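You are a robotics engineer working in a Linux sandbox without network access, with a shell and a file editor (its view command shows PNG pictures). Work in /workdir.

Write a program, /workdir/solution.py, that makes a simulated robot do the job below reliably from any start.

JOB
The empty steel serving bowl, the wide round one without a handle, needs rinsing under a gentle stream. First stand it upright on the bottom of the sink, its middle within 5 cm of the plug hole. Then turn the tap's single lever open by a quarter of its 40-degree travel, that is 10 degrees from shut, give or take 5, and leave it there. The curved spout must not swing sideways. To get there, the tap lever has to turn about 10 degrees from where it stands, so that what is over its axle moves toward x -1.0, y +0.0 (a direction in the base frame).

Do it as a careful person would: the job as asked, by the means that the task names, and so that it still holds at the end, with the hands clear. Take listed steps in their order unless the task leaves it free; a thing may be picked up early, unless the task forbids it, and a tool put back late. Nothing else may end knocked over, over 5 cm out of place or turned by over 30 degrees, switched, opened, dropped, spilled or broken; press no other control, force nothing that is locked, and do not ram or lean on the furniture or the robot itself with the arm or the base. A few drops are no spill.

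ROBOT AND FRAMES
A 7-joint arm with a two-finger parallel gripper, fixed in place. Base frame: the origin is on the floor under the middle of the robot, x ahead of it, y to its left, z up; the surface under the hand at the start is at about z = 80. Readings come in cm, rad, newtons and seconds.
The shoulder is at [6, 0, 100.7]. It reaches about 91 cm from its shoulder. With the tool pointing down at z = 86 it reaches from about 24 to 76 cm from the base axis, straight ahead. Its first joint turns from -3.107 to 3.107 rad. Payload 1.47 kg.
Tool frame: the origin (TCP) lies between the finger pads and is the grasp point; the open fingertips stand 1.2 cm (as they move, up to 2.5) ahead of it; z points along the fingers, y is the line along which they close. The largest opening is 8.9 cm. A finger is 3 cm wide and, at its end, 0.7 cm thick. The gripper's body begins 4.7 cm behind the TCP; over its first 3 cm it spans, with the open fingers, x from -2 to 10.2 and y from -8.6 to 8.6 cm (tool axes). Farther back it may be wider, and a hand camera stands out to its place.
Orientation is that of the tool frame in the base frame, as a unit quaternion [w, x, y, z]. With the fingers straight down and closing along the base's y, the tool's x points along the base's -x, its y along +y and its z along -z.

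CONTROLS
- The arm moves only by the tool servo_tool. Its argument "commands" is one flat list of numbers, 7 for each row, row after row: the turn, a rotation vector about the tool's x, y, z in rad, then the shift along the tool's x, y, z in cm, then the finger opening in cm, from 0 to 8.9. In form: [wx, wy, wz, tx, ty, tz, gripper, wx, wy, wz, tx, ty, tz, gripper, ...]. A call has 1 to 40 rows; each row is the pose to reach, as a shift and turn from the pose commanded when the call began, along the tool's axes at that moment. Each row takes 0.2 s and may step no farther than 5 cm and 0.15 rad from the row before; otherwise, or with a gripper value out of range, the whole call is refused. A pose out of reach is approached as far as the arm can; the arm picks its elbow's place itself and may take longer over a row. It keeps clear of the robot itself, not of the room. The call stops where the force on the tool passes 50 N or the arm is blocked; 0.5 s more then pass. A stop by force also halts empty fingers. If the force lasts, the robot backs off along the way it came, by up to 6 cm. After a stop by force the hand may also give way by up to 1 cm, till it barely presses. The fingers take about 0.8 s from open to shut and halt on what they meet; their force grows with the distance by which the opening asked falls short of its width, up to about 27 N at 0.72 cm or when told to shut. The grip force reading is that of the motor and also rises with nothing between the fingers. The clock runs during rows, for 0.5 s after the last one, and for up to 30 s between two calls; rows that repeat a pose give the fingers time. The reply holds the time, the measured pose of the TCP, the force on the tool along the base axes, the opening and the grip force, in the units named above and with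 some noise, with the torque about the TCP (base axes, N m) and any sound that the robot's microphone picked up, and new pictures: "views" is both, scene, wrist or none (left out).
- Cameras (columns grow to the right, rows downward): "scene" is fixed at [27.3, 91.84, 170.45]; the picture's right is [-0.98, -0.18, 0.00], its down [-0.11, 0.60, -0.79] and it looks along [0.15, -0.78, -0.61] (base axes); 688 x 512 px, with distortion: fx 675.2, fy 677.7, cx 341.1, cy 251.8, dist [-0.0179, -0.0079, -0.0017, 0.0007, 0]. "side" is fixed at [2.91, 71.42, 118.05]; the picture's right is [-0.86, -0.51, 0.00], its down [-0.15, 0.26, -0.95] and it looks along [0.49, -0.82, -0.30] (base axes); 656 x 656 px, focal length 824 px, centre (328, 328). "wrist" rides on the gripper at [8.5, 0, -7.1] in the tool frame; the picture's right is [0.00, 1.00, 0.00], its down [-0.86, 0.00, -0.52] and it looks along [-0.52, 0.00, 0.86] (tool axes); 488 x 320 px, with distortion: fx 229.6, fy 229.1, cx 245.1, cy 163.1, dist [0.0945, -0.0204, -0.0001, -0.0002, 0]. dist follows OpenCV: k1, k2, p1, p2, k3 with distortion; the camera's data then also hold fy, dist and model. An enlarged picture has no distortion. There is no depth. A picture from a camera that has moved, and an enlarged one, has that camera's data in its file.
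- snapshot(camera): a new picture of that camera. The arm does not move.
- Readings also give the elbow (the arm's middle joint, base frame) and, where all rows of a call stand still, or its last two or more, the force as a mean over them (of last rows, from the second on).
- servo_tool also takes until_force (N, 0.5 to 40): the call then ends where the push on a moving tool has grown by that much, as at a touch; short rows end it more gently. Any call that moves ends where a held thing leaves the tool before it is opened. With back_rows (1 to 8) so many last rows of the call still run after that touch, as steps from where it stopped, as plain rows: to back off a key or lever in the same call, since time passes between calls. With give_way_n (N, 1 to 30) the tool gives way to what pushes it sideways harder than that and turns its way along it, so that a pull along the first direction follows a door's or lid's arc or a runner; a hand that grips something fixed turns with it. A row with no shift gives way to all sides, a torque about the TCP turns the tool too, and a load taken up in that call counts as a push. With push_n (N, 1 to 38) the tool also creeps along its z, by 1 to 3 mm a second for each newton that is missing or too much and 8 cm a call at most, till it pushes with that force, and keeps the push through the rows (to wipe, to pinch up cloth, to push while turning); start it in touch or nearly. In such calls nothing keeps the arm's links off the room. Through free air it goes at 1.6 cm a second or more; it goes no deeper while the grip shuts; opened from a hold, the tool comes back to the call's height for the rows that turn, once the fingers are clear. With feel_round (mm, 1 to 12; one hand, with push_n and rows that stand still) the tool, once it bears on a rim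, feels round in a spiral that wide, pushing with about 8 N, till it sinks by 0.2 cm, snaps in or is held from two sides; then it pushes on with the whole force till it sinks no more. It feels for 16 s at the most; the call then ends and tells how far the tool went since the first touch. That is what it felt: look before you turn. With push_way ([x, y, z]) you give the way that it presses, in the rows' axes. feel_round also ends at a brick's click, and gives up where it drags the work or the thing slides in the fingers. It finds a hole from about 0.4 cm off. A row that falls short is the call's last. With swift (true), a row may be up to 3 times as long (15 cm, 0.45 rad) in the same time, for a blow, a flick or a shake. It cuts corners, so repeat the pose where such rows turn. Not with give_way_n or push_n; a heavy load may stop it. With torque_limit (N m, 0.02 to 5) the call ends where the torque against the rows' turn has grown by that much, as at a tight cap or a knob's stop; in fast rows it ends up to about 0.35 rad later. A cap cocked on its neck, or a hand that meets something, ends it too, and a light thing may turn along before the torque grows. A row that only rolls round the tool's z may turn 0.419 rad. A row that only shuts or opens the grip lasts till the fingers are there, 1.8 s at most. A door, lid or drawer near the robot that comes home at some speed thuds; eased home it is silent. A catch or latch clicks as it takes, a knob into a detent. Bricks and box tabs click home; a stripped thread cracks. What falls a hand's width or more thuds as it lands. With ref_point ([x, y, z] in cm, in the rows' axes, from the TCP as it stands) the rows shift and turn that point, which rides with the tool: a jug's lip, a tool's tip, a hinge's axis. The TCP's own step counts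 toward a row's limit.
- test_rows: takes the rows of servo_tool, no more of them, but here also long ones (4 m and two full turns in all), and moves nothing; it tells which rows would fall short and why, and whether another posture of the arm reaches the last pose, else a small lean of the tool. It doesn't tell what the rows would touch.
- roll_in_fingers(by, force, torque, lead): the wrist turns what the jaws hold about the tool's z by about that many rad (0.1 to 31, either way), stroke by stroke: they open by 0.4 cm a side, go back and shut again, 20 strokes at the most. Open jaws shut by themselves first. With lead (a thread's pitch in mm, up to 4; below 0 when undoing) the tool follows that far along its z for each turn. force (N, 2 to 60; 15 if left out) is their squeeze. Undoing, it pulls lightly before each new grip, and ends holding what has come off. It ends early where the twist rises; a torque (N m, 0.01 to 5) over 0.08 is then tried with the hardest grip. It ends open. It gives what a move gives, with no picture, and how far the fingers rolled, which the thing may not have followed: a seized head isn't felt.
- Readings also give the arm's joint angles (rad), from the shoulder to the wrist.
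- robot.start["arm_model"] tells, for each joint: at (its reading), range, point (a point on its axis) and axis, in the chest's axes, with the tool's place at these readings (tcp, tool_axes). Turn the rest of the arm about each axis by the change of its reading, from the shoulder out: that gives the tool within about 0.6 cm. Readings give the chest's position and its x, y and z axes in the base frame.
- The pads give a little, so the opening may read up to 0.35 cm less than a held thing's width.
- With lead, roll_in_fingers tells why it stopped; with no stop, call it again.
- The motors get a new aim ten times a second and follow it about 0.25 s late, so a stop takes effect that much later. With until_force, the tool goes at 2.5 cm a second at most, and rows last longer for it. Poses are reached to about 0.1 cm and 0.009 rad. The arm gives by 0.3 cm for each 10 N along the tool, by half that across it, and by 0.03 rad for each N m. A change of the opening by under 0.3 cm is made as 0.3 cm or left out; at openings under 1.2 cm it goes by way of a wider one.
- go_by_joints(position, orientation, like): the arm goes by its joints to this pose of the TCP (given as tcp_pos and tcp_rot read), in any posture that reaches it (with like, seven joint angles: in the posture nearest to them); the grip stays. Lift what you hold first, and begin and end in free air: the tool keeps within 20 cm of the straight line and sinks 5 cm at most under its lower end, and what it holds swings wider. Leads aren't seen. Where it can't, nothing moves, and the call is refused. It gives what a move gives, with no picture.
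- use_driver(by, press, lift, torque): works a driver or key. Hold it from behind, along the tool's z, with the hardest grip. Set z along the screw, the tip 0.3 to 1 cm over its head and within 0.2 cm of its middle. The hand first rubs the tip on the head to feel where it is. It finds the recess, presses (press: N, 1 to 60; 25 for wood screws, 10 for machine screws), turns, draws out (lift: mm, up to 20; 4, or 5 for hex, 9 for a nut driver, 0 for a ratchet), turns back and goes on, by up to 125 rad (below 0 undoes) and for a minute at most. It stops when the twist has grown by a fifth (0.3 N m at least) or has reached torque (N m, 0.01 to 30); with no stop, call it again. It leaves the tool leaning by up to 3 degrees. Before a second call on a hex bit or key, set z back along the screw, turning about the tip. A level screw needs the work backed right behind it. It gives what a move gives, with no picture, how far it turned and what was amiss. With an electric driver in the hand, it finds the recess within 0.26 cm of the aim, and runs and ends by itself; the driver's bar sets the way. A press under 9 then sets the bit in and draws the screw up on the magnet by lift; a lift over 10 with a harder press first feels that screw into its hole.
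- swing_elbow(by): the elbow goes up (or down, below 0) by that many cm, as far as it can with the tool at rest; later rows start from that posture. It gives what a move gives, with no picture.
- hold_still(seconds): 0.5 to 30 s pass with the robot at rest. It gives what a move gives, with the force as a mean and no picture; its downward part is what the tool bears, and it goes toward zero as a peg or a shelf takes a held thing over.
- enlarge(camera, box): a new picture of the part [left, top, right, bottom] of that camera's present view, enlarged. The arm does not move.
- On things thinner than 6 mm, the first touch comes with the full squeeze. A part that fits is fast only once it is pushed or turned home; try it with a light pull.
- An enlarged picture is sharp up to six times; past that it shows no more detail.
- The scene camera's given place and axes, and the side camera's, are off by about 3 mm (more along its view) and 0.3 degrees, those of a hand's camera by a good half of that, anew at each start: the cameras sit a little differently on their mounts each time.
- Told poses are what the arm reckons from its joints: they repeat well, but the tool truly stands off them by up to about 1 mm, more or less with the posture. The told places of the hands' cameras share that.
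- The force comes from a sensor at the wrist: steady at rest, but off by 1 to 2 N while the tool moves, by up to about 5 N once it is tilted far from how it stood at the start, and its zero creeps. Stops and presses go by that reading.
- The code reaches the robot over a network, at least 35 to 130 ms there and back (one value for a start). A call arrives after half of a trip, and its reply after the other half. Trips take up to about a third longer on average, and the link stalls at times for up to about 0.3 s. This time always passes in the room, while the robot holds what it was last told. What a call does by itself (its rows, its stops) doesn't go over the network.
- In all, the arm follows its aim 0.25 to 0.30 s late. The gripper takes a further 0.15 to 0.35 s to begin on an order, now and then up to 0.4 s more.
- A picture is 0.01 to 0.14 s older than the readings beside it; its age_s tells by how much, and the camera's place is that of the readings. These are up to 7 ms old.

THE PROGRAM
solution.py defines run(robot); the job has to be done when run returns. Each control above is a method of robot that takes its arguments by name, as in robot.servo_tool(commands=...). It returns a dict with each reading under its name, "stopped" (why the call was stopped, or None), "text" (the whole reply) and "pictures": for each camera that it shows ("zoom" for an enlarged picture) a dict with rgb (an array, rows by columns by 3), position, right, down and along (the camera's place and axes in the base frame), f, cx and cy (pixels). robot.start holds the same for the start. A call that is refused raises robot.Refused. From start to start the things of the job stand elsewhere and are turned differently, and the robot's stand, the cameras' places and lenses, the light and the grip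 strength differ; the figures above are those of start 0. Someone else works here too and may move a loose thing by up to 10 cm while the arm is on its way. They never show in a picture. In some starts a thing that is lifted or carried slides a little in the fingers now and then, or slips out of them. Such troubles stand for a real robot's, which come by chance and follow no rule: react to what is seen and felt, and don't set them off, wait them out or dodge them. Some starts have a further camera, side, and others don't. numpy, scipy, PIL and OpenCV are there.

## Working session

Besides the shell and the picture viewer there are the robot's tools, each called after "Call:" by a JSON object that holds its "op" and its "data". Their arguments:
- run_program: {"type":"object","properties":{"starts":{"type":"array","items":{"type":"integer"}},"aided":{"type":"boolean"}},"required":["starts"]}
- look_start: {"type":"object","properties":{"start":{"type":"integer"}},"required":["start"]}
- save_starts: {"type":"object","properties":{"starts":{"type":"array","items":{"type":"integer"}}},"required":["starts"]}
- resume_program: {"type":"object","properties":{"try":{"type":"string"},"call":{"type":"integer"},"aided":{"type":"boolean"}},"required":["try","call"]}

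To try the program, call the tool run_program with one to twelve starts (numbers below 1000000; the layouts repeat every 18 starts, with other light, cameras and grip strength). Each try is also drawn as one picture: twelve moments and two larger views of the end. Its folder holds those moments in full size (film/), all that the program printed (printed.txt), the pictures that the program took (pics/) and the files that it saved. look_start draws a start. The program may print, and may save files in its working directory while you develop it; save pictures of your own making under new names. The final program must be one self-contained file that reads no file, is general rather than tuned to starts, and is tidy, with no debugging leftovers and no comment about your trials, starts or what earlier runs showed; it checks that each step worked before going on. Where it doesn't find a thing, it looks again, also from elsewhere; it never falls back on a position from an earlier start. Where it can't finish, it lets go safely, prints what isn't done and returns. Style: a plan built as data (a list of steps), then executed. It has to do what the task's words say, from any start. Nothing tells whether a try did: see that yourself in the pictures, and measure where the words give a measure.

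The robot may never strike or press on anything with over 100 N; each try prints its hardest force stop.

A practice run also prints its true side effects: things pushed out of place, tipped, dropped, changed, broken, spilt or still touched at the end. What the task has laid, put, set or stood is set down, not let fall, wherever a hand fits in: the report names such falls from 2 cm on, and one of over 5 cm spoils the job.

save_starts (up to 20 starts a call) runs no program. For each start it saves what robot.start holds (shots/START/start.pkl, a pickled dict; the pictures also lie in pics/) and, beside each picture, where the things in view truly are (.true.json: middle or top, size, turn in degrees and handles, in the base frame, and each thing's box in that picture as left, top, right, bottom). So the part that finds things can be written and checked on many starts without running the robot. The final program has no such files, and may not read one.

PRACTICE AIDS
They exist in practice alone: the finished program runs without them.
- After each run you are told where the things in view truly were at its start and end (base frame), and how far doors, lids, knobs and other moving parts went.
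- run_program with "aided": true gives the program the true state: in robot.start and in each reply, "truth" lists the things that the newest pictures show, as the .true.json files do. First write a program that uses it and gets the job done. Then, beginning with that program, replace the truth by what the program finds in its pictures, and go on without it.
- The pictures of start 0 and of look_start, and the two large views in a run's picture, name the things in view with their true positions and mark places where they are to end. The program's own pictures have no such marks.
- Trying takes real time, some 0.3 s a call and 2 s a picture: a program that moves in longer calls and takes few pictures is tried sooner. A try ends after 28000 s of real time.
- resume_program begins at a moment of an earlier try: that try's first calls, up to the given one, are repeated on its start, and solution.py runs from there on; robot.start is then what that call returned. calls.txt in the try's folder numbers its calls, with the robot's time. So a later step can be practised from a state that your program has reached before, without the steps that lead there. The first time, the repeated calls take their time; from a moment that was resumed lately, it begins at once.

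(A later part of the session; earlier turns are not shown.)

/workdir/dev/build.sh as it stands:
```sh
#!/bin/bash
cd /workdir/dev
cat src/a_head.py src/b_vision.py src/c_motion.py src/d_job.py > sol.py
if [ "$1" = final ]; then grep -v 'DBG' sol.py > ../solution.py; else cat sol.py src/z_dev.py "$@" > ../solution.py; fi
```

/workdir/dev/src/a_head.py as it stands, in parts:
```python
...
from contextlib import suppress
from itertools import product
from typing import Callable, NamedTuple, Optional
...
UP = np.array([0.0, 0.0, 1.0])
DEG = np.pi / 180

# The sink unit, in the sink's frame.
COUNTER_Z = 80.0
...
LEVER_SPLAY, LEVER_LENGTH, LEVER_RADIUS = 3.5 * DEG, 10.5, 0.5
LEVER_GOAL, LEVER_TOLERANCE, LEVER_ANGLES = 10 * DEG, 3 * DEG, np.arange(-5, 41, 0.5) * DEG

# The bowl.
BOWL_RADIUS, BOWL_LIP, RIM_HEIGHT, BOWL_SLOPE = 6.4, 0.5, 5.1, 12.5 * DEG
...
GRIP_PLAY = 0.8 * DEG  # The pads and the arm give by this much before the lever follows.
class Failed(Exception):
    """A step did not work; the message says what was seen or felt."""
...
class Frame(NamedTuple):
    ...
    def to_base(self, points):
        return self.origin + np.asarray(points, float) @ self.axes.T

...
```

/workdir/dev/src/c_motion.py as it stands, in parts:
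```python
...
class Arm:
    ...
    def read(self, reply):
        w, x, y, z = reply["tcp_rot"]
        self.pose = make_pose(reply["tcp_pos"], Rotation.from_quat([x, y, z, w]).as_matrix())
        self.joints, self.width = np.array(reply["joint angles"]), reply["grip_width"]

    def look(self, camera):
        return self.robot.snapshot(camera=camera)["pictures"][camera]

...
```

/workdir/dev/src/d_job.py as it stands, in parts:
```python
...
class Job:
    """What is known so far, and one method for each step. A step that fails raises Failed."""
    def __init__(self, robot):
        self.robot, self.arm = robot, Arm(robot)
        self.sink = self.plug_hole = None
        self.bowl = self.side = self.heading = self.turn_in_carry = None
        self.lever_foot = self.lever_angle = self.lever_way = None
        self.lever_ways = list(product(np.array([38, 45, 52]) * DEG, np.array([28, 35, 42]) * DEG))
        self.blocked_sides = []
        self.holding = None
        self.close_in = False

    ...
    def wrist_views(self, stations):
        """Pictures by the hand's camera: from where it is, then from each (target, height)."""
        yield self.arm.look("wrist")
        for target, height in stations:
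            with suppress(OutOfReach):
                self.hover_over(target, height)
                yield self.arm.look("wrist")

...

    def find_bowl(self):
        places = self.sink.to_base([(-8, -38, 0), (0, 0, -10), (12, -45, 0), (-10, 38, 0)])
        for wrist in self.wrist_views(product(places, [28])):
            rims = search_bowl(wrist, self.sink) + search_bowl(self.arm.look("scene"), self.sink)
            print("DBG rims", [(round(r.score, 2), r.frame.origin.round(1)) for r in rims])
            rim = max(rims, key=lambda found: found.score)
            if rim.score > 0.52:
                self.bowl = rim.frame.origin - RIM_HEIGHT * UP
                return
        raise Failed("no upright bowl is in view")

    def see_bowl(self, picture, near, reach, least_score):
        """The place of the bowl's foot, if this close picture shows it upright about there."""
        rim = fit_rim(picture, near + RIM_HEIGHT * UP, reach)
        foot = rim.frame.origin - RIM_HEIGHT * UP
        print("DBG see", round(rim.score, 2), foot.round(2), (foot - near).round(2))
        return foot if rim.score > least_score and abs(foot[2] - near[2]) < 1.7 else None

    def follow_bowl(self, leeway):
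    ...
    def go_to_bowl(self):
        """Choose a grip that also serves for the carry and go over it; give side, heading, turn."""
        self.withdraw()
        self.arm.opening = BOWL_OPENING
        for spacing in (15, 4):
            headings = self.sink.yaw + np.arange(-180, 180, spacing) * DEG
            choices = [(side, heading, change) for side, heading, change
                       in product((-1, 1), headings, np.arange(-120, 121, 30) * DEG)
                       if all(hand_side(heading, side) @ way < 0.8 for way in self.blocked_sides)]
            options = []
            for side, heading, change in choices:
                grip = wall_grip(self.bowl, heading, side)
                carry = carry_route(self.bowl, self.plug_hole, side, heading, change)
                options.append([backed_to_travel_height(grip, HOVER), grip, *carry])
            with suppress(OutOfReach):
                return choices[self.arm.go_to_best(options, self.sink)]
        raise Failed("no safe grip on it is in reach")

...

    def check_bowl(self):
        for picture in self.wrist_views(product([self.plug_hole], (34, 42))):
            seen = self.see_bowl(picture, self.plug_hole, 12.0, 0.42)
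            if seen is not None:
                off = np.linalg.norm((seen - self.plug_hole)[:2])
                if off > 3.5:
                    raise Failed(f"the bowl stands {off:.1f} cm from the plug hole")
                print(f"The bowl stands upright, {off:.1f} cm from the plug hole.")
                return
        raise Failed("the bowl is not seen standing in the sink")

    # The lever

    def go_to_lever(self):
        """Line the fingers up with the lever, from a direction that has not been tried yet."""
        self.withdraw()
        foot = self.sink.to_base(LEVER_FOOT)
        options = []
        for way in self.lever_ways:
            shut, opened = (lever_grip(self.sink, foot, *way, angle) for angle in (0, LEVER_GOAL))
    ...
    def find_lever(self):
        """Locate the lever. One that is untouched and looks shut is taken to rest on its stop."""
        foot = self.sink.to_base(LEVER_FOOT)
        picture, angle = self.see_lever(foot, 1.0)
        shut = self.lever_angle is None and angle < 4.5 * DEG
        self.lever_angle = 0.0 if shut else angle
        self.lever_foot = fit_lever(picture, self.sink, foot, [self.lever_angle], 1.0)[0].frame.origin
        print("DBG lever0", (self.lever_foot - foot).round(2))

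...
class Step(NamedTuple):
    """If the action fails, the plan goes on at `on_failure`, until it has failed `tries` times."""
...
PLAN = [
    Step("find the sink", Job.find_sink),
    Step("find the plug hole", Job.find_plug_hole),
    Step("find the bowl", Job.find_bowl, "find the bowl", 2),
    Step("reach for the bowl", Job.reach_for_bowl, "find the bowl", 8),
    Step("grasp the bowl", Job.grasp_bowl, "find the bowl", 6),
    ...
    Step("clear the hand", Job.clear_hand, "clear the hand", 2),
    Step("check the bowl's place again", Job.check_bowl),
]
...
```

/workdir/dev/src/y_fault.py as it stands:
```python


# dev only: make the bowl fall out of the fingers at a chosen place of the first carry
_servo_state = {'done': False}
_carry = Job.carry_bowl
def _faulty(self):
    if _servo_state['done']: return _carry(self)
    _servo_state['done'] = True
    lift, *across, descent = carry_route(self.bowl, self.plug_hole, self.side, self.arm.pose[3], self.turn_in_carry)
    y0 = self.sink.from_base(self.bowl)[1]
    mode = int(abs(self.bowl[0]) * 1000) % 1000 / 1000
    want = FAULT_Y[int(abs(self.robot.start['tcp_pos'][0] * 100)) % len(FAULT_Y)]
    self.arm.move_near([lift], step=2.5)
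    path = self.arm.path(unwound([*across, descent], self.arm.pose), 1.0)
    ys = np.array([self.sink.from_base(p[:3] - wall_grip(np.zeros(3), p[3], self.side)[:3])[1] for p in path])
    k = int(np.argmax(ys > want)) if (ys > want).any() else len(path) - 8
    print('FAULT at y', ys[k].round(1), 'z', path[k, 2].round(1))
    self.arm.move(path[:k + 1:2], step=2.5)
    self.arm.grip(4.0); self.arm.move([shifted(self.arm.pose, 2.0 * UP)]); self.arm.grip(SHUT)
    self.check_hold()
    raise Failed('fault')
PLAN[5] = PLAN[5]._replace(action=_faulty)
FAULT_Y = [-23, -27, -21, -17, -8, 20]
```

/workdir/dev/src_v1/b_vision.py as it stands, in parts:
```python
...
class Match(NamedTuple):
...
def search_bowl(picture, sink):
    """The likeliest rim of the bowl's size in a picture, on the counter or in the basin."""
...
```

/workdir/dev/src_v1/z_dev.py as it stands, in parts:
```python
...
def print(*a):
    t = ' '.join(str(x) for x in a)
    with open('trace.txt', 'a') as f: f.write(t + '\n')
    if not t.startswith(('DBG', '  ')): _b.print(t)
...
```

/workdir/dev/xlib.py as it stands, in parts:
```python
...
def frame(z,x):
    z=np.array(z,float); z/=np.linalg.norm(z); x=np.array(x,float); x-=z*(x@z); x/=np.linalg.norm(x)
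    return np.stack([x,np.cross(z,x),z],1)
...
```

```bash
cd /workdir/runs && for s in 1 2 8 11; do echo == $s; sed -n '/FAULT/,$p' 008_start$s/trace.txt | grep -E 'DBG|Could|TRUE' | head -16 | cut -c1-230; done; ls 008_start8/pics | tail -30
```

```text
== 1
Could not carry the bowl into the sink: the bowl is not between the fingers (opening 0.0 cm).
   22 TRUE [(' bowl', [41.7, 0.7, 68.2], 50), ('lever', [72.8, 12.1, 87.2], 0.0)]
   23 TRUE [(' bowl', [41.7, 0.7, 68.2], 50), ('lever', [72.8, 12.1, 87.2], 0.0)]
DBG rims [(0.26, array([ 18.9, -10.1,  85.1])), (0.28, array([39.3, 32.5, 68.1])), (0.32, array([66.3, -9.7, 85.1])), (0.51, array([42.6,  1.9, 68.1]))]
   26 TRUE [(' bowl', [41.7, 0.7, 68.2], 50), ('lever', [72.8, 12.1, 87.2], 0.0)]
   27 TRUE [(' bowl', [41.7, 0.7, 68.2], 50), ('lever', [72.8, 12.1, 87.2], 0.0)]
DBG rims [(0.32, array([ 30. , -14.6,  85.1])), (0.25, array([46.5, 10.9, 68.1])), (0.33, array([66.3, -9.7, 85.1])), (0.51, array([42.6,  1.9, 68.1]))]
   30 TRUE [(' bowl', [41.7, 0.7, 68.2], 50), ('lever', [72.8, 12.1, 87.2], 0.0)]
   31 TRUE [(' bowl', [41.7, 0.7, 68.2], 50), ('lever', [72.8, 12.1, 87.2], 0.0)]
DBG rims [(0.24, array([40.5, -7.4, 85.1])), (0.43, array([41.7,  2.2, 68.1])), (0.32, array([66.3, -9.7, 85.1])), (0.45, array([42.6,  2.2, 68.1]))]
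   34 TRUE [(' bowl', [41.7, 0.7, 68.2], 50), ('lever', [72.8, 12.1, 87.2], 0.0)]
   35 TRUE [(' bowl', [41.7, 0.7, 68.2], 50), ('lever', [72.8, 12.1, 87.2], 0.0)]
DBG rims [(0.37, array([ 23.5, -63.5,  85.1])), (0.17, array([58.5,  1.3, 68.1])), (0.31, array([ 71.4, -16.6,  85.1])), (0.51, array([42.6,  1.9, 68.1]))]
   39 TRUE [(' bowl', [41.7, 0.7, 68.2], 50), ('lever', [72.8, 12.1, 87.2], 0.0)]
   40 TRUE [(' bowl', [41.7, 0.7, 68.2], 50), ('lever', [72.8, 12.1, 87.2], 0.0)]
DBG rims [(0.43, array([60.2, 66.1, 85.1])), (0.33, array([40.5,  3.1, 68.1])), (0.34, array([66. , -9.7, 85.1])), (0.51, array([42.6,  1.9, 68.1]))]
== 2
Could not carry the bowl into the sink: the bowl is not between the fingers (opening 0.0 cm).
   22 TRUE []
   23 TRUE []
DBG rims [(0.26, array([ 26.4, -20.8,  85.1])), (0.43, array([44.4, 15.3, 68.1])), (0.33, array([75.6, -9.9, 85.1])), (0.32, array([43.7, 18.6, 68.1]))]
   26 TRUE []
   27 TRUE []
DBG rims [(0.37, array([ 73.5, -37.5,  85.1])), (0.36, array([50.7,  2.7, 68.1])), (0.31, array([75.6, -9.9, 85.1])), (0.33, array([43.1, 18.6, 68.1]))]
   30 TRUE []
   31 TRUE []
DBG rims [(0.28, array([45.3, -6.9, 85.1])), (0.4, array([41.9, 18.3, 68.1])), (0.37, array([62.4, -9.9, 85.1])), (0.32, array([42.5, 18.9, 68.1]))]
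   34 TRUE []
   35 TRUE []
DBG rims [(0.38, array([ 47.2, -64.5,  85.1])), (0.18, array([63.6,  0.9, 68.1])), (0.33, array([75.6, -9.9, 85.1])), (0.33, array([43.7, 18.6, 68.1]))]
   39 TRUE []
   40 TRUE []
DBG rims [(0.38, array([44.3, 64.8, 85.1])), (0.25, array([41. , 35.4, 68.1])), (0.33, array([75.6, -9.9, 85.1])), (0.29, array([43.4, 18.6, 68.1]))]
== 8
Could not carry the bowl into the sink: the bowl is not between the fingers (opening 0.0 cm).
   30 TRUE [(' bowl', [32.8, -27.0, 65.7], 0), ('lever', [60.1, -42.9, 87.2], 0.0)]
   31 TRUE [(' bowl', [32.8, -27.0, 65.7], 0), ('lever', [60.1, -42.9, 87.2], 0.0)]
DBG rims [(0.27, array([ 19.5, -41.9,  85.1])), (0.45, array([ 32.3, -27.6,  68.1])), (0.45, array([ 90.3, -12.4,  85.1])), (0.43, array([ 44.4, -24.5,  68.1]))]
   34 TRUE [(' bowl', [32.8, -27.0, 65.7], 0), ('lever', [60.1, -42.9, 87.2], 0.0)]
   35 TRUE [(' bowl', [32.8, -27.0, 65.7], 0), ('lever', [60.1, -42.9, 87.2], 0.0)]
DBG rims [(0.3, array([ 23.2, -29.8,  85.1])), (0.34, array([ 34.5, -16.1,  68.1])), (0.45, array([ 90.3, -12.4,  85.1])), (0.47, array([ 32.5, -26.9,  68.1]))]
   39 TRUE [(' bowl', [32.8, -27.0, 65.7], 0), ('lever', [60.1, -42.9, 87.2], 0.0)]
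   40 TRUE [(' bowl', [32.8, -27.0, 65.7], 0), ('lever', [60.1, -42.9, 87.2], 0.0)]
DBG rims [(0.27, array([ 30.1, -39.4,  85.1])), (0.49, array([ 32.5, -26.9,  68.1])), (0.45, array([ 90.3, -12.4,  85.1])), (0.47, array([ 32.5, -26.9,  68.1]))]
   43 TRUE [(' bowl', [32.8, -27.0, 65.7], 0), ('lever', [60.1, -42.9, 87.2], 0.0)]
   44 TRUE [(' bowl', [32.8, -27.0, 65.7], 0), ('lever', [60.1, -42.9, 87.2], 0.0)]
DBG rims [(0.34, array([ 23.1, -76.3,  85.1])), (0.19, array([ 45. , -42.9,  68.1])), (0.3, array([ 14.4, -38.5,  85.1])), (0.47, array([ 32.5, -26.9,  68.1]))]
   48 TRUE [(' bowl', [32.8, -27.0, 65.7], 0), ('lever', [60.1, -42.9, 87.2], 0.0)]
   49 TRUE [(' bowl', [32.8, -27.0, 65.7], 0), ('lever', [60.1, -42.9, 87.2], 0.0)]
DBG rims [(0.4, array([89.8,  3.9, 85.1])), (0.43, array([ 33. , -26.9,  68.1])), (0.44, array([ 90.3, -12.4,  85.1])), (0.47, array([ 32.7, -27.6,  68.1]))]
== 11
Could not carry the bowl into the sink: the bowl is not between the fingers (opening 0.0 cm).
   30 TRUE [(' bowl', [30.8, -33.2, 65.7], 0), ('lever', [56.6, -46.4, 87.2], 0.0)]
   31 TRUE [(' bowl', [30.8, -33.2, 65.7], 0), ('lever', [56.6, -46.4, 87.2], 0.0)]
DBG rims [(0.31, array([ 14.8, -44.7,  85.1])), (0.49, array([ 31.1, -33.7,  68.1])), (0.34, array([ 19. , -77.8,  85.1])), (0.47, array([ 30.4, -33.5,  68.1]))]
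   34 TRUE [(' bowl', [30.8, -33.2, 65.7], 0), ('lever', [56.6, -46.4, 87.2], 0.0)]
   35 TRUE [(' bowl', [30.8, -33.2, 65.7], 0), ('lever', [56.6, -46.4, 87.2], 0.0)]
DBG rims [(0.3, array([  1.7, -66.3,  85.1])), (0.37, array([ 39.1, -28.1,  68.1])), (0.32, array([ 19. , -78.2,  85.1])), (0.44, array([ 30.2, -33.7,  68.1]))]
   39 TRUE [(' bowl', [30.8, -33.2, 65.7], 0), ('lever', [56.6, -46.4, 87.2], 0.0)]
   40 TRUE [(' bowl', [30.8, -33.2, 65.7], 0), ('lever', [56.6, -46.4, 87.2], 0.0)]
DBG rims [(0.23, array([ 16.9, -33.7,  85.1])), (0.49, array([ 30.4, -34. ,  68.1])), (0.3, array([ 21.2, -70.3,  85.1])), (0.45, array([ 30.4, -33.5,  68.1]))]
   44 TRUE [(' bowl', [30.8, -33.2, 65.7], 0), ('lever', [56.6, -46.4, 87.2], 0.0)]
   45 TRUE [(' bowl', [30.8, -33.2, 65.7], 0), ('lever', [56.6, -46.4, 87.2], 0.0)]
DBG rims [(0.34, array([-11.9, -87.4,  85.1])), (0.19, array([ 41.4, -46.4,  68.1])), (0.34, array([ 19.2, -77.5,  85.1])), (0.47, array([ 30.4, -33.5,  68.1]))]
   49 TRUE [(' bowl', [30.8, -33.2, 65.7], 0), ('lever', [56.6, -46.4, 87.2], 0.0)]
   50 TRUE [(' bowl', [30.8, -33.2, 65.7], 0), ('lever', [56.6, -46.4, 87.2], 0.0)]
DBG rims [(0.43, array([86.5, -0.3, 85.1])), (0.34, array([ 30.4, -34.4,  68.1])), (0.15, array([ 75.3, -22.9,  85.1])), (0.22, array([ 60.1, -27.3,  68.1]))]
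045_scene.json
045_scene.png
048_wrist.json
048_wrist.png
049_scene.json
049_scene.png
054_wrist.json
054_wrist.png
055_scene.json
055_scene.png
056_wrist.json
056_wrist.png
057_scene.json
057_scene.png
061_wrist.json
061_wrist.png
062_scene.json
062_scene.png
065_wrist.json
065_wrist.png
066_scene.json
066_scene.png
069_wrist.json
069_wrist.png
070_scene.json
070_scene.png
075_wrist.json
075_wrist.png
076_scene.json
076_scene.png
```

```bash
cd /workdir/runs && cat ../dev/mont.py | head -20; python3 - <<'E'
import cv2,numpy as np,glob
rows=[]
for s in (8,11,1,2):
    w=sorted(glob.glob(f'008_start{s}/pics/*_wrist.png')); sc=sorted(glob.glob(f'008_start{s}/pics/*_scene.png'))
    a=[cv2.resize(cv2.imread(f),(488,320)) for f in (w[-10],w[-8],sc[-8])]
    rows.append(np.hstack(a))
cv2.imwrite('/workdir/dev/m_drop.png',np.vstack(rows))
E
```

```text
import cv2,numpy as np,sys
def mont(files,cols,w,h,out,labels=None):
    rows=(len(files)+cols-1)//cols
    M=np.zeros((rows*h,cols*w,3),np.uint8)
    for i,f in enumerate(files):
        im=cv2.imread(f) if isinstance(f,str) else f
        if im is None: continue
        s=min(w/im.shape[1],h/im.shape[0])
        im=cv2.resize(im,(int(im.shape[1]*s),int(im.shape[0]*s)),interpolation=cv2.INTER_AREA if s<1 else cv2.INTER_CUBIC)
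        cv2.putText(im,str(labels[i] if labels else i),(5,20),0,0.7,(0,255,255),2)
        M[(i//cols)*h:(i//cols)*h+im.shape[0],(i%cols)*w:(i%cols)*w+im.shape[1]]=im
    cv2.imwrite(out,M)
if __name__=='__main__':
    for k,rg in enumerate([range(0,9),range(9,18)]):
        mont([f'shots/{s}/pics/000_scene.png' for s in rg],3,640,476,f'dev/scene{k}.png',list(rg))
        mont([f'shots/{s}/pics/000_wrist.png' for s in rg],3,488,320,f'dev/wrist{k}.png',list(rg))
```

View /workdir/dev/m_drop.png

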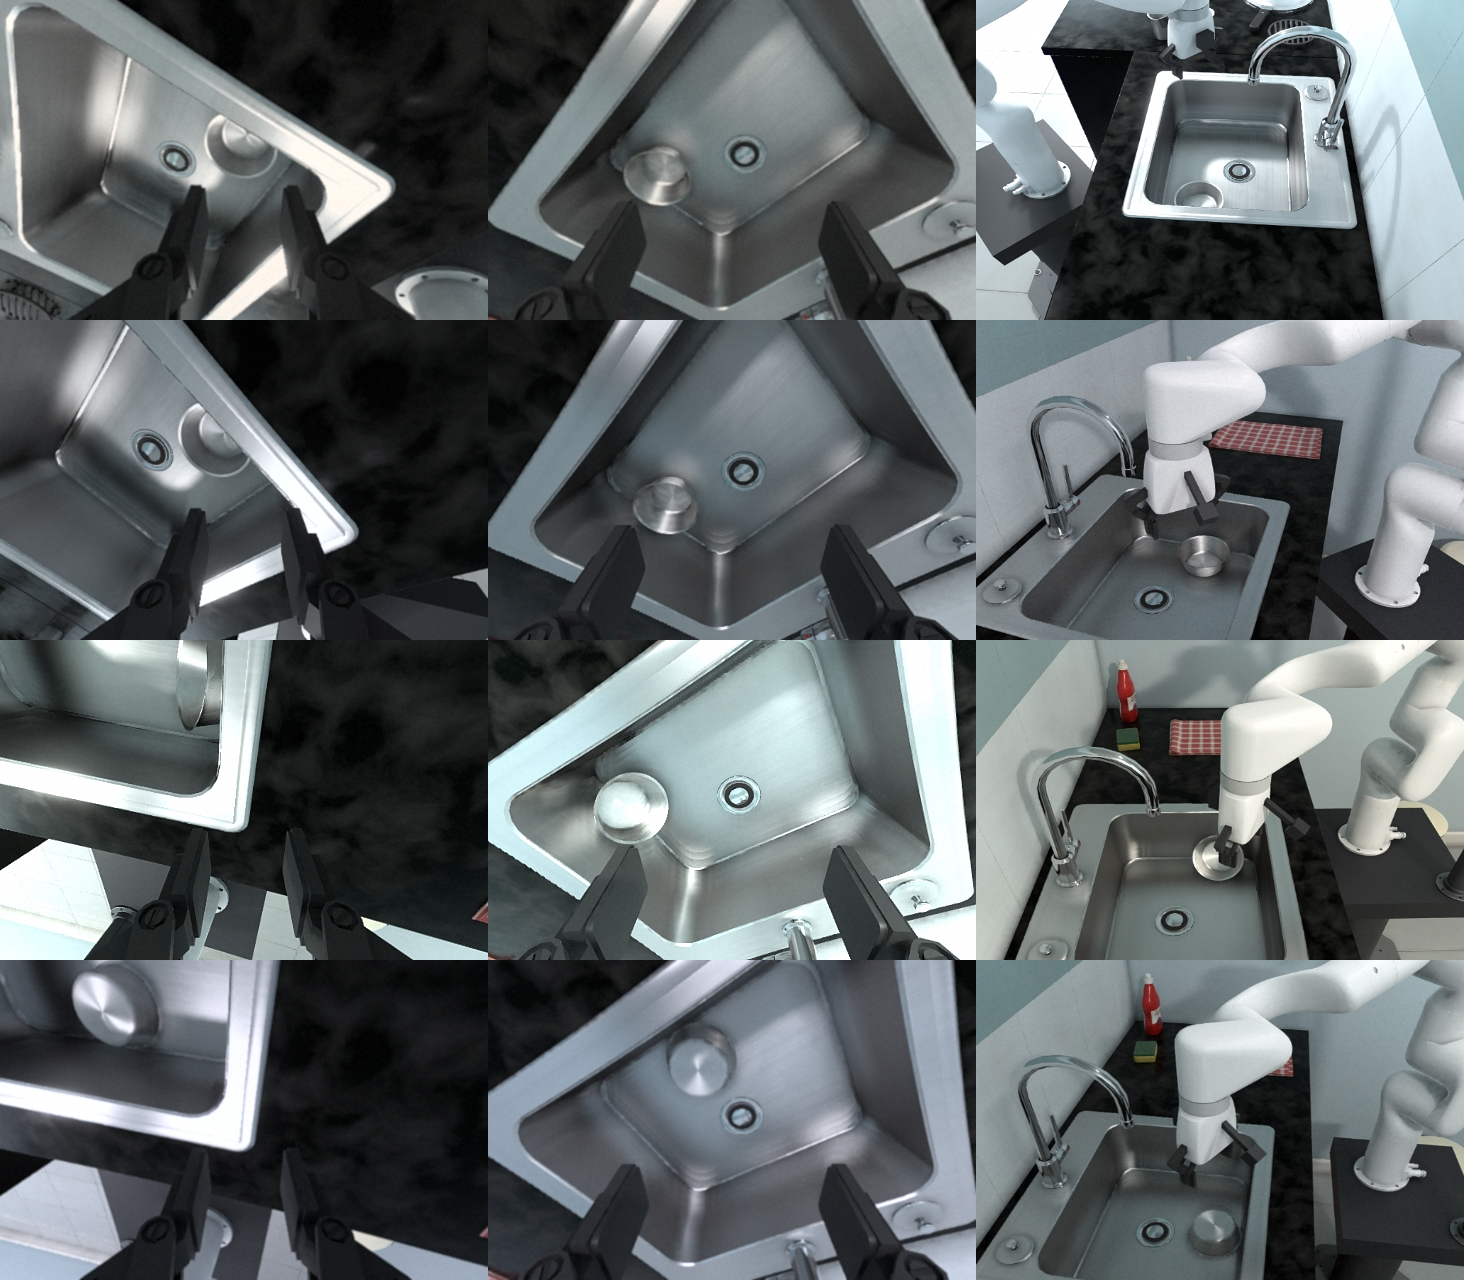

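```bash
cd /workdir/dev && python3 - <<'E'
p='src/d_job.py'; s=open(p).read()
old=s[s.index("    def find_bowl"):s.index("    def see_bowl")]
new='''    def find_bowl(self):
        """Take a rim that is clear in one picture, or a faint one on which two pictures agree."""
        places = self.sink.to_base([(-8, -38, 0), (0, 0, -10), (12, -45, 0), (-10, 38, 0)])
        by_hand = []
        for picture in self.wrist_views(product(places, [28])):
            by_hand += search_bowl(picture, self.sink)
            rims = by_hand + search_bowl(self.arm.look("scene"), self.sink)
            print("DBG rims", [(round(r.score, 2), r.frame.origin.round(1)) for r in rims[-4:]])
            clear = [rim for rim in rims if rim.score > 0.55]
            agreed = [one for one, other in permutations(rims, 2) if min(one.score, other.score) > 0.4
                      and np.linalg.norm(one.frame.origin - other.frame.origin) < 1.5]
            if clear or agreed:
                best = max(clear or agreed, key=lambda rim: rim.score)
                self.bowl = best.frame.origin - RIM_HEIGHT * UP
                return
        raise Failed("no upright bowl is in view")

'''
s=s.replace(old,new)
s=s.replace('''        raise Failed("no safe grip on it is in reach")''','''        self.blocked_sides = []
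        raise Failed("no safe grip on it is in reach")''')
open(p,'w').write(s)
p='src/a_head.py'; s=open(p).read()
s=s.replace("from itertools import product","from itertools import permutations, product"); open(p,'w').write(s)
E
cat > src/y_fault2.py <<'E'


# dev only: the first sink searches and the first lever looks fail
_n = Counter()
_search_sink, _fit_lever = search_sink, fit_lever
def search_sink(p):
    _n['s'] += 1; r = _search_sink(p); print('DBG sinkview', _n['s'], r.score, r.frame.origin.round(1), r.frame.yaw / DEG)
    return r if _n['s'] > 6 else Match(0, r.frame)
def fit_lever(*a):
    _n['l'] += 1; r, ang = _fit_lever(*a); print('DBG leverview', _n['l'], round(r.score, 2), ang / DEG)
    if _n['l'] in (1, 2, 3, 4, 7, 8): return Match(0, r.frame), ang
    return r, ang
GRIP_PLAY_TRUE = GRIP_PLAY
_turn = Job.turn_lever
def _weak(self):
    global GRIP_PLAY
    _n['t'] += 1; GRIP_PLAY = [-5 * DEG, 6 * DEG][int(self.robot.start['tcp_pos'][0] * 100) % 2] if _n['t'] == 1 else GRIP_PLAY_TRUE
    _turn(self)
PLAN[10] = PLAN[10]._replace(action=_weak)
E
./build.sh src/y_fault.py src/y_fault2.py
```

```text
(no output)
```

Call:
{"op": "run_program", "data": {"starts": [8,11,1,14,16,4], "aided": true}}

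```text
start 8: the program ran to its end; ended at 132 s after 113 calls; force stops 0; side effects: serving bowl tipped; picture: runs/009_start8/film.png
truly, at the start (base frame, cm): steel serving bowl middle [22.8, -47.2, 82.7], turned 35.0 degrees; sink bowl inside top [47.7, -22.0, 63.0], turned -135.0 degrees; tap lever middle [60.1, -42.9, 87.2], turned to 0.0 degrees (shut 0.0, open 40.0); tap spout middle [58.8, -33.1, 107.2], turned to 0.0 degrees (shut 0.0, open 60.0)
truly, at the end (base frame, cm): 
truly, parts that move: tap lever turns from 0 (shut) to 40 (open) degrees: 0 at the start, 0 to 0 on the way, 0 at the end; tap spout turns from 0 (shut) to 60 (open) degrees: 0 at the start, 0 to 0 on the way, 0 at the end
Could not reach for the bowl: it is no longer where it was seen.
FAULT at y -22.2 z 86.6
Could not carry the bowl into the sink: the bowl is not between the fingers (opening 0.0 cm).
Could not reach for the bowl: it is no longer where it was seen.
Could not find the bowl: no upright bowl is in view.
Could not reach for the bowl: no safe grip on it is in reach.
Could not find the bowl: no upright bowl is in view.
Not done: find the bowl; reach for the bowl; grasp the bowl; carry the bowl into the sink; set the bowl down; check the bowl's place; go to the lever; find the lever; turn the lever; measure the lever's angle; accept the lever's angle; clear the hand; check the bowl's place again.

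start 11: the program ran to its end; ended at 82 s after 77 calls; force stops 0; side effects: serving bowl tipped; serving bowl was dropped, not set down; picture: runs/009_start11/film.png
truly, at the start (base frame, cm): steel serving bowl middle [7.9, -43.7, 82.7], turned 107.0 degrees; sink bowl inside top [44.1, -25.6, 63.0], turned -135.0 degrees; tap lever middle [56.6, -46.4, 87.2], turned to 0.0 degrees (shut 0.0, open 40.0); tap spout middle [55.3, -36.7, 107.2], turned to 0.0 degrees (shut 0.0, open 60.0)
truly, at the end (base frame, cm): steel serving bowl middle [28.6, -25.9, 65.7], turned -168.0 degrees; sink bowl inside top [44.1, -25.6, 63.0], turned -135.0 degrees; tap lever middle [56.6, -46.4, 87.2], turned to 0.0 degrees (shut 0.0, open 40.0); tap spout middle [55.3, -36.7, 107.2], turned to 0.0 degrees (shut 0.0, open 60.0); steel tumbler middle [69.3, 15.6, 84.7], turned -135.0 degrees; steel tumbler middle [59.7, 23.7, 84.7], turned -135.0 degrees; plug middle [73.8, -28.3, 81.6], turned -135.0 degrees; trivet middle [91.2, -2.8, 80.8], turned -135.0 degrees
truly, parts that move: tap lever turns from 0 (shut) to 40 (open) degrees: 0 at the start, 0 to 0 on the way, 0 at the end; tap spout turns from 0 (shut) to 60 (open) degrees: 0 at the start, 0 to 0 on the way, 0 at the end; sink unit cupboard door turns from 0 (shut) to 94 (open) degrees: 0 at the start, 0 to 0 on the way, 0 at the end
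FAULT at y -20.6 z 86.6
Could not carry the bowl into the sink: the bowl is not between the fingers (opening 0.0 cm).
Could not find the bowl: no upright bowl is in view.
Could not find the bowl: no upright bowl is in view.
Not done: find the bowl; reach for the bowl; grasp the bowl; carry the bowl into the sink; set the bowl down; check the bowl's place; go to the lever; find the lever; turn the lever; measure the lever's angle; accept the lever's angle; clear the hand; check the bowl's place again.

start 1: the program ran to its end; ended at 132 s after 100 calls; force stops 0; side effects: none; picture: runs/009_start1/film.png
truly, at the start (base frame, cm): steel serving bowl middle [26.3, -17.3, 82.7], turned -180.0 degrees; sink bowl inside top [49.3, 18.1, 63.0], turned -90.0 degrees; tap lever middle [72.8, 12.1, 87.2], turned to 0.0 degrees (shut 0.0, open 40.0); tap spout middle [65.0, 18.1, 107.2], turned to 0.0 degrees (shut 0.0, open 60.0); tea towel middle [39.8, -45.5, 80.3], its own corners [[22.7, -34.6, 80.1], [22.9, -35.1, 80.3], [23.6, -35.0, 80.4], [24.0, -34.9, 80.6]], 26% lying open; sponge middle [68.8, -41.6, 81.6]
truly, at the end (base frame, cm): steel serving bowl middle [52.3, 18.1, 65.7], turned -20.0 degrees; tap lever middle [72.4, 12.1, 87.1], turned to 10.5 degrees (shut 0.0, open 40.0); tap spout middle [65.0, 18.1, 107.2], turned to -0.0 degrees (shut 0.0, open 60.0); plug middle [72.2, 37.1, 81.6], turned -90.0 degrees
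truly, parts that move: tap lever turns from 0 (shut) to 40 (open) degrees: 0 at the start, 0 to 14.5 on the way, 10.5 at the end; tap spout turns from 0 (shut) to 60 (open) degrees: 0 at the start, 0 to 0 on the way, -0 at the end; right sink unit sink cupboard door turns from 0 (shut) to 94 (open) degrees: 0 at the start, 0 to 0 on the way, 0 at the end
FAULT at y -22.2 z 86.6
Could not carry the bowl into the sink: the bowl is not between the fingers (opening 0.0 cm).
The bowl stands upright, 0.4 cm from the plug hole.
Could not find the lever: the tap's lever is not in view.
The lever stands 14.5 degrees open.
Could not accept the lever's angle: that is too far from a quarter of its travel.
The lever stands 11.0 degrees open.
The bowl stands upright, 0.3 cm from the plug hole.
The job is done.

start 14: the program ran to its end; ended at 142 s after 101 calls; force stops 0; side effects: none; picture: runs/009_start14/film.png
truly, at the start (base frame, cm): steel serving bowl middle [52.0, -26.4, 82.7], turned 144.0 degrees; sink bowl inside top [49.3, 13.1, 63.0], turned -90.0 degrees; tap lever middle [72.8, 7.1, 87.2], turned to 0.0 degrees (shut 0.0, open 40.0); tap spout middle [65.0, 13.1, 107.2], turned to 0.0 degrees (shut 0.0, open 60.0)
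truly, at the end (base frame, cm): steel serving bowl middle [52.2, 12.6, 65.7], turned -43.0 degrees; tap lever middle [72.5, 7.1, 87.2], turned to 10.3 degrees (shut 0.0, open 40.0); tap spout middle [65.0, 13.1, 107.2], turned to -0.0 degrees (shut 0.0, open 60.0)
truly, parts that move: tap lever turns from 0 (shut) to 40 (open) degrees: 0 at the start, 0 to 15 on the way, 10.3 at the end; tap spout turns from 0 (shut) to 60 (open) degrees: 0 at the start, 0 to 0 on the way, -0 at the end; right sink unit sink cupboard door turns from 0 (shut) to 94 (open) degrees: 0 at the start, 0 to 0 on the way, 0 at the end
FAULT at y -16.1 z 86.6
Could not carry the bowl into the sink: the bowl is not between the fingers (opening 0.0 cm).
The bowl stands upright, 0.3 cm from the plug hole.
Could not find the lever: the tap's lever is not in view.
The lever stands 14.5 degrees open.
Could not accept the lever's angle: that is too far from a quarter of its travel.
The lever stands 9.5 degrees open.
The bowl stands upright, 0.3 cm from the plug hole.
The job is done.

start 16: the program ran to its end; ended at 134 s after 100 calls; force stops 0; side effects: none; picture: runs/009_start16/film.png
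truly, at the start (base frame, cm): steel serving bowl middle [47.5, -27.1, 82.7], turned 28.0 degrees; sink bowl inside top [54.3, 13.1, 63.0], turned -90.0 degrees; tap lever middle [77.8, 7.2, 87.2], turned to 0.0 degrees (shut 0.0, open 40.0); tap spout middle [70.0, 13.1, 107.2], turned to 0.0 degrees (shut 0.0, open 60.0)
truly, at the end (base frame, cm): steel serving bowl middle [57.2, 13.1, 65.7], turned 23.0 degrees; sink bowl inside top [54.3, 13.1, 63.0], turned -90.0 degrees; tap lever middle [77.5, 7.2, 87.2], turned to 9.7 degrees (shut 0.0, open 40.0); tap spout middle [70.0, 13.1, 107.2], turned to -0.0 degrees (shut 0.0, open 60.0)
truly, parts that move: tap lever turns from 0 (shut) to 40 (open) degrees: 0 at the start, 0 to 13.7 on the way, 9.7 at the end; tap spout turns from 0 (shut) to 60 (open) degrees: 0 at the start, 0 to 0 on the way, -0 at the end; sink unit cupboard door turns from 0 (shut) to 94 (open) degrees: 0 at the start, 0 to 0 on the way, 0 at the end; right sink unit sink cupboard door turns from 0 (shut) to 94 (open) degrees: 0 at the start, 0 to 0 on the way, 0 at the end
FAULT at y -20.4 z 86.6
Could not carry the bowl into the sink: the bowl is not between the fingers (opening 0.0 cm).
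The bowl stands upright, 0.1 cm from the plug hole.
Could not find the lever: the tap's lever is not in view.
The lever stands 13.5 degrees open.
Could not accept the lever's angle: that is too far from a quarter of its travel.
The lever stands 10.0 degrees open.
The bowl stands upright, 0.1 cm from the plug hole.
The job is done.

start 4: the program ran to its end; ended at 131 s after 103 calls; force stops 0; side effects: none; picture: runs/009_start4/film.png
truly, at the start (base frame, cm): steel serving bowl middle [29.7, 1.6, 82.7], turned -102.0 degrees; sink bowl inside top [54.3, 38.1, 63.0], turned -90.0 degrees; tap lever middle [77.8, 32.2, 87.2], turned to 0.0 degrees (shut 0.0, open 40.0); tap spout middle [70.0, 38.1, 107.2], turned to 0.0 degrees (shut 0.0, open 60.0); tea towel middle [44.8, -25.4, 80.3], its own corners [[27.7, -14.6, 80.1], [27.9, -15.1, 80.3], [28.6, -15.0, 80.4], [29.1, -14.9, 80.6]], 26% lying open
truly, at the end (base frame, cm): steel serving bowl middle [57.2, 38.3, 65.7], turned -109.0 degrees; tap lever middle [77.5, 32.2, 87.2], turned to 9.4 degrees (shut 0.0, open 40.0); tap spout middle [70.0, 38.1, 107.2], turned to -0.0 degrees (shut 0.0, open 60.0)
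truly, parts that move: tap lever turns from 0 (shut) to 40 (open) degrees: 0 at the start, 0 to 14.2 on the way, 9.4 at the end; tap spout turns from 0 (shut) to 60 (open) degrees: 0 at the start, 0 to 0 on the way, -0 at the end; sink unit cupboard door turns from 0 (shut) to 94 (open) degrees: 0 at the start, 0 to 0 on the way, 0 at the end; right sink unit sink cupboard door turns from 0 (shut) to 94 (open) degrees: 0 at the start, 0 to 0 on the way, 0 at the end
FAULT at y -16.6 z 86.6
Could not carry the bowl into the sink: the bowl is not between the fingers (opening 0.0 cm).
The bowl stands upright, 0.7 cm from the plug hole.
Could not find the lever: the tap's lever is not in view.
The lever stands 15.0 degrees open.
Could not accept the lever's angle: that is too far from a quarter of its travel.
The lever stands 9.5 degrees open.
Could not check the bowl's place again: the bowl is not seen standing in the sink.
Not done: check the bowl's place again.
```

```bash
cd /workdir/runs && sed -n '/FAULT/,$p' 009_start8/trace.txt | grep -E 'DBG|Could' | head -30 | cut -c1-200; echo; tail -22 009_start4/trace.txt | cut -c1-200; grep -h sinkview 009_start4/trace.txt 009_start8/trace.txt; python3 - <<'E'
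import cv2,numpy as np,glob
w=sorted(glob.glob('009_start4/pics/*_wrist.png'))[-3:]
w2=sorted(glob.glob('009_start14/pics/*_wrist.png'))[-1:]+sorted(glob.glob('008_start5/pics/*_wrist.png'))[-1:]+sorted(glob.glob('009_start8/pics/*_wrist.png'))[-3:-2]
cv2.imwrite('/workdir/dev/m_end.png',np.vstack([np.hstack([cv2.imread(f) for f in x]) for x in (w,w2)]))
E
```

```text
Could not carry the bowl into the sink: the bowl is not between the fingers (opening 0.0 cm).
DBG rims [(0.39, array([ 31.4, -38.2,  85.1])), (0.45, array([ 42.8, -25. ,  68.1])), (0.45, array([ 90.1, -12.4,  85.1])), (0.4, array([ 43.5, -24.8,  68.1]))]
DBG choice 1 -135.0 0.0
DBG see 0.23 [ 41.92 -22.95  63.15] [-0.92  2.07  0.15]
Could not reach for the bowl: it is no longer where it was seen.
DBG rims [(0.29, array([ 11.7, -47.8,  85.1])), (0.34, array([ 42.4, -23.7,  68.1])), (0.44, array([ 90.3, -11.7,  85.1])), (0.39, array([ 43.5, -24.8,  68.1]))]
DBG rims [(0.4, array([ -7.9, -83.3,  85.1])), (0.26, array([ 41.4, -26.9,  68.1])), (0.44, array([ 90.1, -12.4,  85.1])), (0.36, array([ 43.3, -25.4,  68.1]))]
DBG rims [(0.27, array([ 29.9, -38.8,  85.1])), (0.34, array([ 41.6, -22.9,  68.1])), (0.44, array([ 90.1, -12.4,  85.1])), (0.4, array([ 43.5, -24.8,  68.1]))]
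DBG rims [(0.35, array([ 23. , -76.4,  85.1])), (0.18, array([ 45. , -42.8,  68.1])), (0.31, array([57.4, 10.9, 85.1])), (0.31, array([ 38.8, -27.8,  68.1]))]
DBG rims [(0.4, array([89.9,  3.5, 85.1])), (0.25, array([49.1, -1.2, 68.1])), (0.43, array([ 90.3, -11.7,  85.1])), (0.4, array([ 43.5, -24.8,  68.1]))]
Could not find the bowl: no upright bowl is in view.
DBG rims [(0.41, array([89.9,  3.5, 85.1])), (0.25, array([49.4, -1. , 68.1])), (0.43, array([ 90.1, -12.4,  85.1])), (0.4, array([ 43.5, -24.8,  68.1]))]
DBG rims [(0.36, array([ 22.6, -75.1,  85.1])), (0.3, array([ 31.2, -27. ,  68.1])), (0.44, array([ 90.1, -12.4,  85.1])), (0.33, array([ 63.4, -21.4,  68.1]))]
DBG rims [(0.27, array([ 29.9, -39.3,  85.1])), (0.34, array([ 41.6, -22.9,  68.1])), (0.44, array([ 90.3, -11.7,  85.1])), (0.4, array([ 43.5, -24.8,  68.1]))]
DBG rims [(0.35, array([ 23.2, -76.2,  85.1])), (0.18, array([ 45. , -42.8,  68.1])), (0.31, array([ 14. , -38.2,  85.1])), (0.32, array([ 38.8, -27.8,  68.1]))]
DBG rims [(0.4, array([89.9,  3.5, 85.1])), (0.26, array([49.1, -1.2, 68.1])), (0.44, array([ 90.1, -12.4,  85.1])), (0.4, array([ 43.7, -25. ,  68.1]))]
Could not reach for the bowl: no safe grip on it is in reach.
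DBG rims [(0.4, array([89.9,  3.5, 85.1])), (0.27, array([49.1, -1.2, 68.1])), (0.43, array([ 90.3, -11.7,  85.1])), (0.4, array([ 43.7, -25. ,  68.1]))]
DBG rims [(0.36, array([ 22.2, -74.7,  85.1])), (0.29, array([ 31.2, -27. ,  68.1])), (0.44, array([ 90.1, -12.4,  85.1])), (0.32, array([ 40.1, -26.5,  68.1]))]
DBG rims [(0.27, array([ 29.9, -38.8,  85.1])), (0.33, array([ 42. , -22.9,  68.1])), (0.43, array([ 90.3, -11.7,  85.1])), (0.4, array([ 43.5, -24.8,  68.1]))]
DBG rims [(0.35, array([ 22.8, -76.2,  85.1])), (0.19, array([ 45. , -42.8,  68.1])), (0.35, array([88.5, 18. , 85.1])), (0.31, array([ 38.8, -27.8,  68.1]))]
DBG rims [(0.39, array([89.9,  3.5, 85.1])), (0.25, array([ 43.7, -24.2,  68.1])), (0.44, array([ 90.3, -11.7,  85.1])), (0.4, array([ 43.7, -25. ,  68.1]))]
Could not find the bowl: no upright bowl is in view.

The lever stands 15.0 degrees open.
Could not accept the lever's angle: that is too far from a quarter of its travel.
   89 servo 2 t 111.0 [67.92, 21.75, 100.94] F [0.4, 0.6, -0.8] T [0.01, -0.02, 0.01] w 3.35 0.0 q [0.6, 0.6, -0.8, 1.7, -1.3, -1.0, -1.9]  
   90 servo 10 t 113.7 [72.25, 28.21, 94.46] F [-0.1, 0.2, -0.8] T [0.05, -0.08, 0.0] w 3.35 0.1 q [0.7, 0.9, -0.7, 1.7, -0.7, -1.0, -2.4]  
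   91 servo 11 t 116.5 [75.92, 31.51, 93.16] F [0.1, 0.5, -0.6] T [0.01, -0.07, -0.03] w 3.35 0.1 q [0.6, 1.0, -0.6, 1.4, -0.7, -0.9, -2.3]  
   92 servo 1 t 117.9 [75.82, 31.64, 93.15] F [-1.8, 2.2, -0.6] T [0.11, 0.08, 0.03] w 1.11 27.7 q [0.6, 1.0, -0.6, 1.4, -0.7, -0.9, -2.3]  
   93 servo 9 t 120.3 [76.48, 31.68, 93.3] F [-5.9, 2.7, -0.4] T [-0.12, 0.03, -0.06] w 1.11 27.5 q [0.5, 1.0, -0.6, 1.3, -0.9, -0.8, -2.1]  
   94 servo 1 t 121.9 [76.48, 31.69, 93.3] F [0.4, 0.6, -0.4] T [-0.01, -0.02, -0.02] w 3.35 0.2 q [0.5, 1.0, -0.6, 1.3, -0.9, -0.8, -2.1]  
   95 servo 5 t 123.5 [72.54, 27.64, 95.41] F [0.4, 0.5, -0.6] T [0.02, -0.03, 0.0] w 3.35 0.1 q [0.6, 0.8, -0.7, 1.6, -0.9, -0.9, -2.2]  
   96 servo 6 t 125.3 [72.33, 25.99, 97.61] F [0.4, 0.3, -0.4] T [0.0, -0.01, 0.03] w 3.35 0.1 q [0.5, 0.8, -0.7, 1.5, -1.3, -0.9, -1.8]  
   97 TRUE [(' bowl', [57.2, 38.3, 65.7], 0), ('lever', [77.5, 32.2, 87.2], 9.4)]
DBG leverview 10 0.44 9.5
DBG lever [45. 28.] 0.44 9.5 [0. 0. 0.]
The lever stands 9.5 degrees open.
   99 servo 15 t 129.8 [42.51, 29.47, 99.11] F [0.6, 0.2, 0.2] T [-0.05, 0.07, 0.01] w 8.83 0.1 q [1.3, 0.7, -1.1, 1.3, -2.5, -1.5, -0.3]  
   100 TRUE [(' bowl', [57.2, 38.3, 65.7], 0), ('lever', [77.5, 32.2, 87.2], 9.4)]
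DBG see 0.34 [56.97 37.91 63.6 ] [-0.55 -0.21  0.6 ]
   102 servo 2 t 131.1 [43.5, 30.12, 96.98] F [0.3, 0.1, 0.1] T [-0.02, 0.04, 0.02] w 8.83 0.0 q [1.2, 0.8, -1.1, 1.3, -2.5, -1.5, -0.3]  
   103 TRUE [(' bowl', [57.2, 38.3, 65.7], 0), ('lever', [77.5, 32.2, 87.2], 9.4)]
DBG see 0.35 [57.23 38.17 63.15] [-0.29  0.05  0.15]
Could not check the bowl's place again: the bowl is not seen standing in the sink.
Not done: check the bowl's place again.
DBG sinkview 1 0.7294638156890869 [54.4 38.  80. ] 0.0
DBG sinkview 2 0.7244215607643127 [54.4 38.  80. ] 0.0
DBG sinkview 3 0.8075498938560486 [54.4 38.  80. ] 0.0
DBG sinkview 4 0.8272627592086792 [54.4 38.  80. ] 0.0
DBG sinkview 5 0.8067065477371216 [54.4 38.  80. ] 0.0
DBG sinkview 6 0.7269896268844604 [54.4 38.  80. ] 0.0
DBG sinkview 7 0.7234289646148682 [54.4 38.  80. ] 0.0
DBG sinkview 1 0.7441943883895874 [ 47.8 -21.9  80. ] -45.0
DBG sinkview 2 0.7309718728065491 [ 47.6 -21.8  80. ] -45.0
DBG sinkview 3 0.716275155544281 [ 47.6 -21.8  80. ] -45.0
DBG sinkview 4 0.7092067003250122 [ 47.9 -22.1  80. ] -45.0
DBG sinkview 5 0.7198421955108643 [ 47.6 -21.8  80. ] -45.0
DBG sinkview 6 0.7348961234092712 [ 47.6 -21.8  80. ] -45.0
DBG sinkview 7 0.7213356494903564 [ 47.9 -22.1  80. ] -45.0
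```

View /workdir/dev/m_end.png

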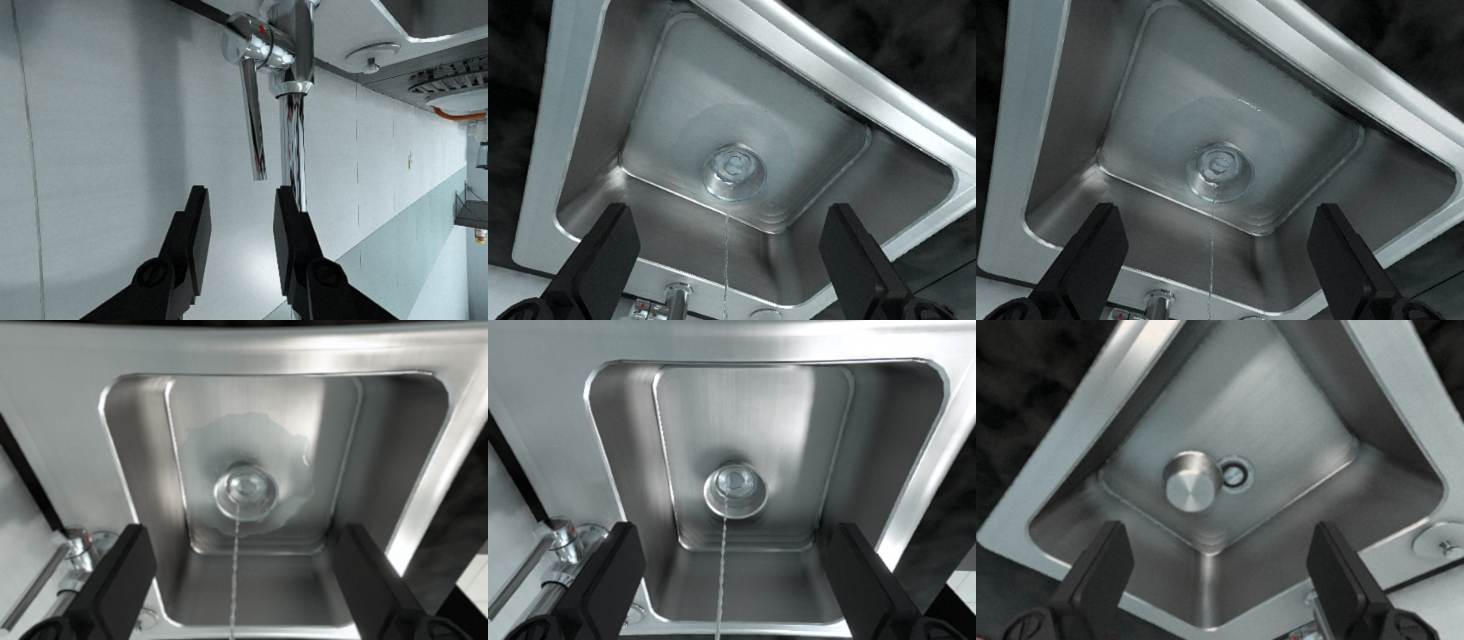

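```bash
cd /workdir/dev && python3 - <<'E'
p='src/d_job.py'; s=open(p).read()
old=s[s.index("    def find_bowl"):s.index("    def see_bowl")]
new='''    def find_bowl(self):
        """Take a rim that is clear in one picture, or a faint one on which both cameras agree."""
        places = self.sink.to_base([(-8, -38, 0), (0, 0, -10), (12, -45, 0), (-10, 38, 0)])
        by_hand, by_scene = [], []
        for picture in self.wrist_views(product(places, [28])):
            by_hand += search_bowl(picture, self.sink)
            by_scene += search_bowl(self.arm.look("scene"), self.sink)
            print("DBG rims", [(round(r.score, 2), r.frame.origin.round(1)) for r in by_hand[-2:] + by_scene[-2:]])
            clear = [rim for rim in by_hand + by_scene if rim.score > 0.55]
            agreed = [rim for rim, other in product(by_hand, by_scene)
                      if min(rim.score, other.score) > 0.41
                      and np.linalg.norm(rim.frame.origin - other.frame.origin) < 1.5]
            if clear or agreed:
                best = max(clear or agreed, key=lambda rim: rim.score)
                self.bowl = best.frame.origin - RIM_HEIGHT * UP
                return
        raise Failed("no upright bowl is in view")

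'''
s=s.replace(old,new)
old=s[s.index("    def check_bowl"):s.index("    # The lever")]
new='''    def check_bowl(self, least_score=0.42):
        for picture in self.wrist_views(product([self.plug_hole], (34, 42))):
            seen = self.see_bowl(picture, self.plug_hole, 12.0, least_score)
            if seen is not None:
                off = np.linalg.norm((seen - self.plug_hole)[:2])
                if off > BOWL_TOLERANCE:
                    raise Failed(f"it stands {off:.1f} cm from the plug hole")
                print(f"The bowl stands upright, {off:.1f} cm from the plug hole.")
                return
        raise Failed("it is not seen standing in the sink")

    def check_filled_bowl(self):
        """Water makes the rim fainter."""
        self.check_bowl(least_score=0.3)

'''
s=s.replace(old,new)
s=s.replace('''Step("check the bowl's place again", Job.check_bowl)''','''Step("check the bowl's place again", Job.check_filled_bowl)''')
s=s.replace('''        self.lever_foot = fit_lever(picture, self.sink, foot, [self.lever_angle], 1.0)[0].frame.origin
''','''        found, _ = fit_lever(picture, self.sink, foot, [self.lever_angle], 1.0)
        self.lever_foot = found.frame.origin
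''')
open(p,'w').write(s)
p='src/a_head.py'; s=open(p).read()
s=s.replace("from itertools import permutations, product","from itertools import product")
s=s.replace("LEVER_GOAL, LEVER_TOLERANCE, LEVER_ANGLES = 10 * DEG, 3 * DEG, np.arange(-5, 41, 0.5) * DEG\n","LEVER_ANGLES = np.arange(-5, 41, 0.5) * DEG\n")
s=s.replace("# The sink unit, in","# What counts as done; the tolerances leave room for errors of measurement.\nLEVER_GOAL, LEVER_TOLERANCE, BOWL_TOLERANCE = 10 * DEG, 3 * DEG, 3.5\n\n# The sink unit, in")
open(p,'w').write(s)
E
./build.sh final; cd ..; awk 'length>100{print FILENAME":"FNR": "length}' solution.py; python3 -m pyflakes solution.py 2>&1 | head; wc -l solution.py; grep -n "DBG\|truth\|open(" solution.py
```

```text
solution.py:230: 102
solution.py:272: 102
solution.py:466: 103
solution.py:484: 102
python3.13: No module named pyflakes
873 solution.py
```

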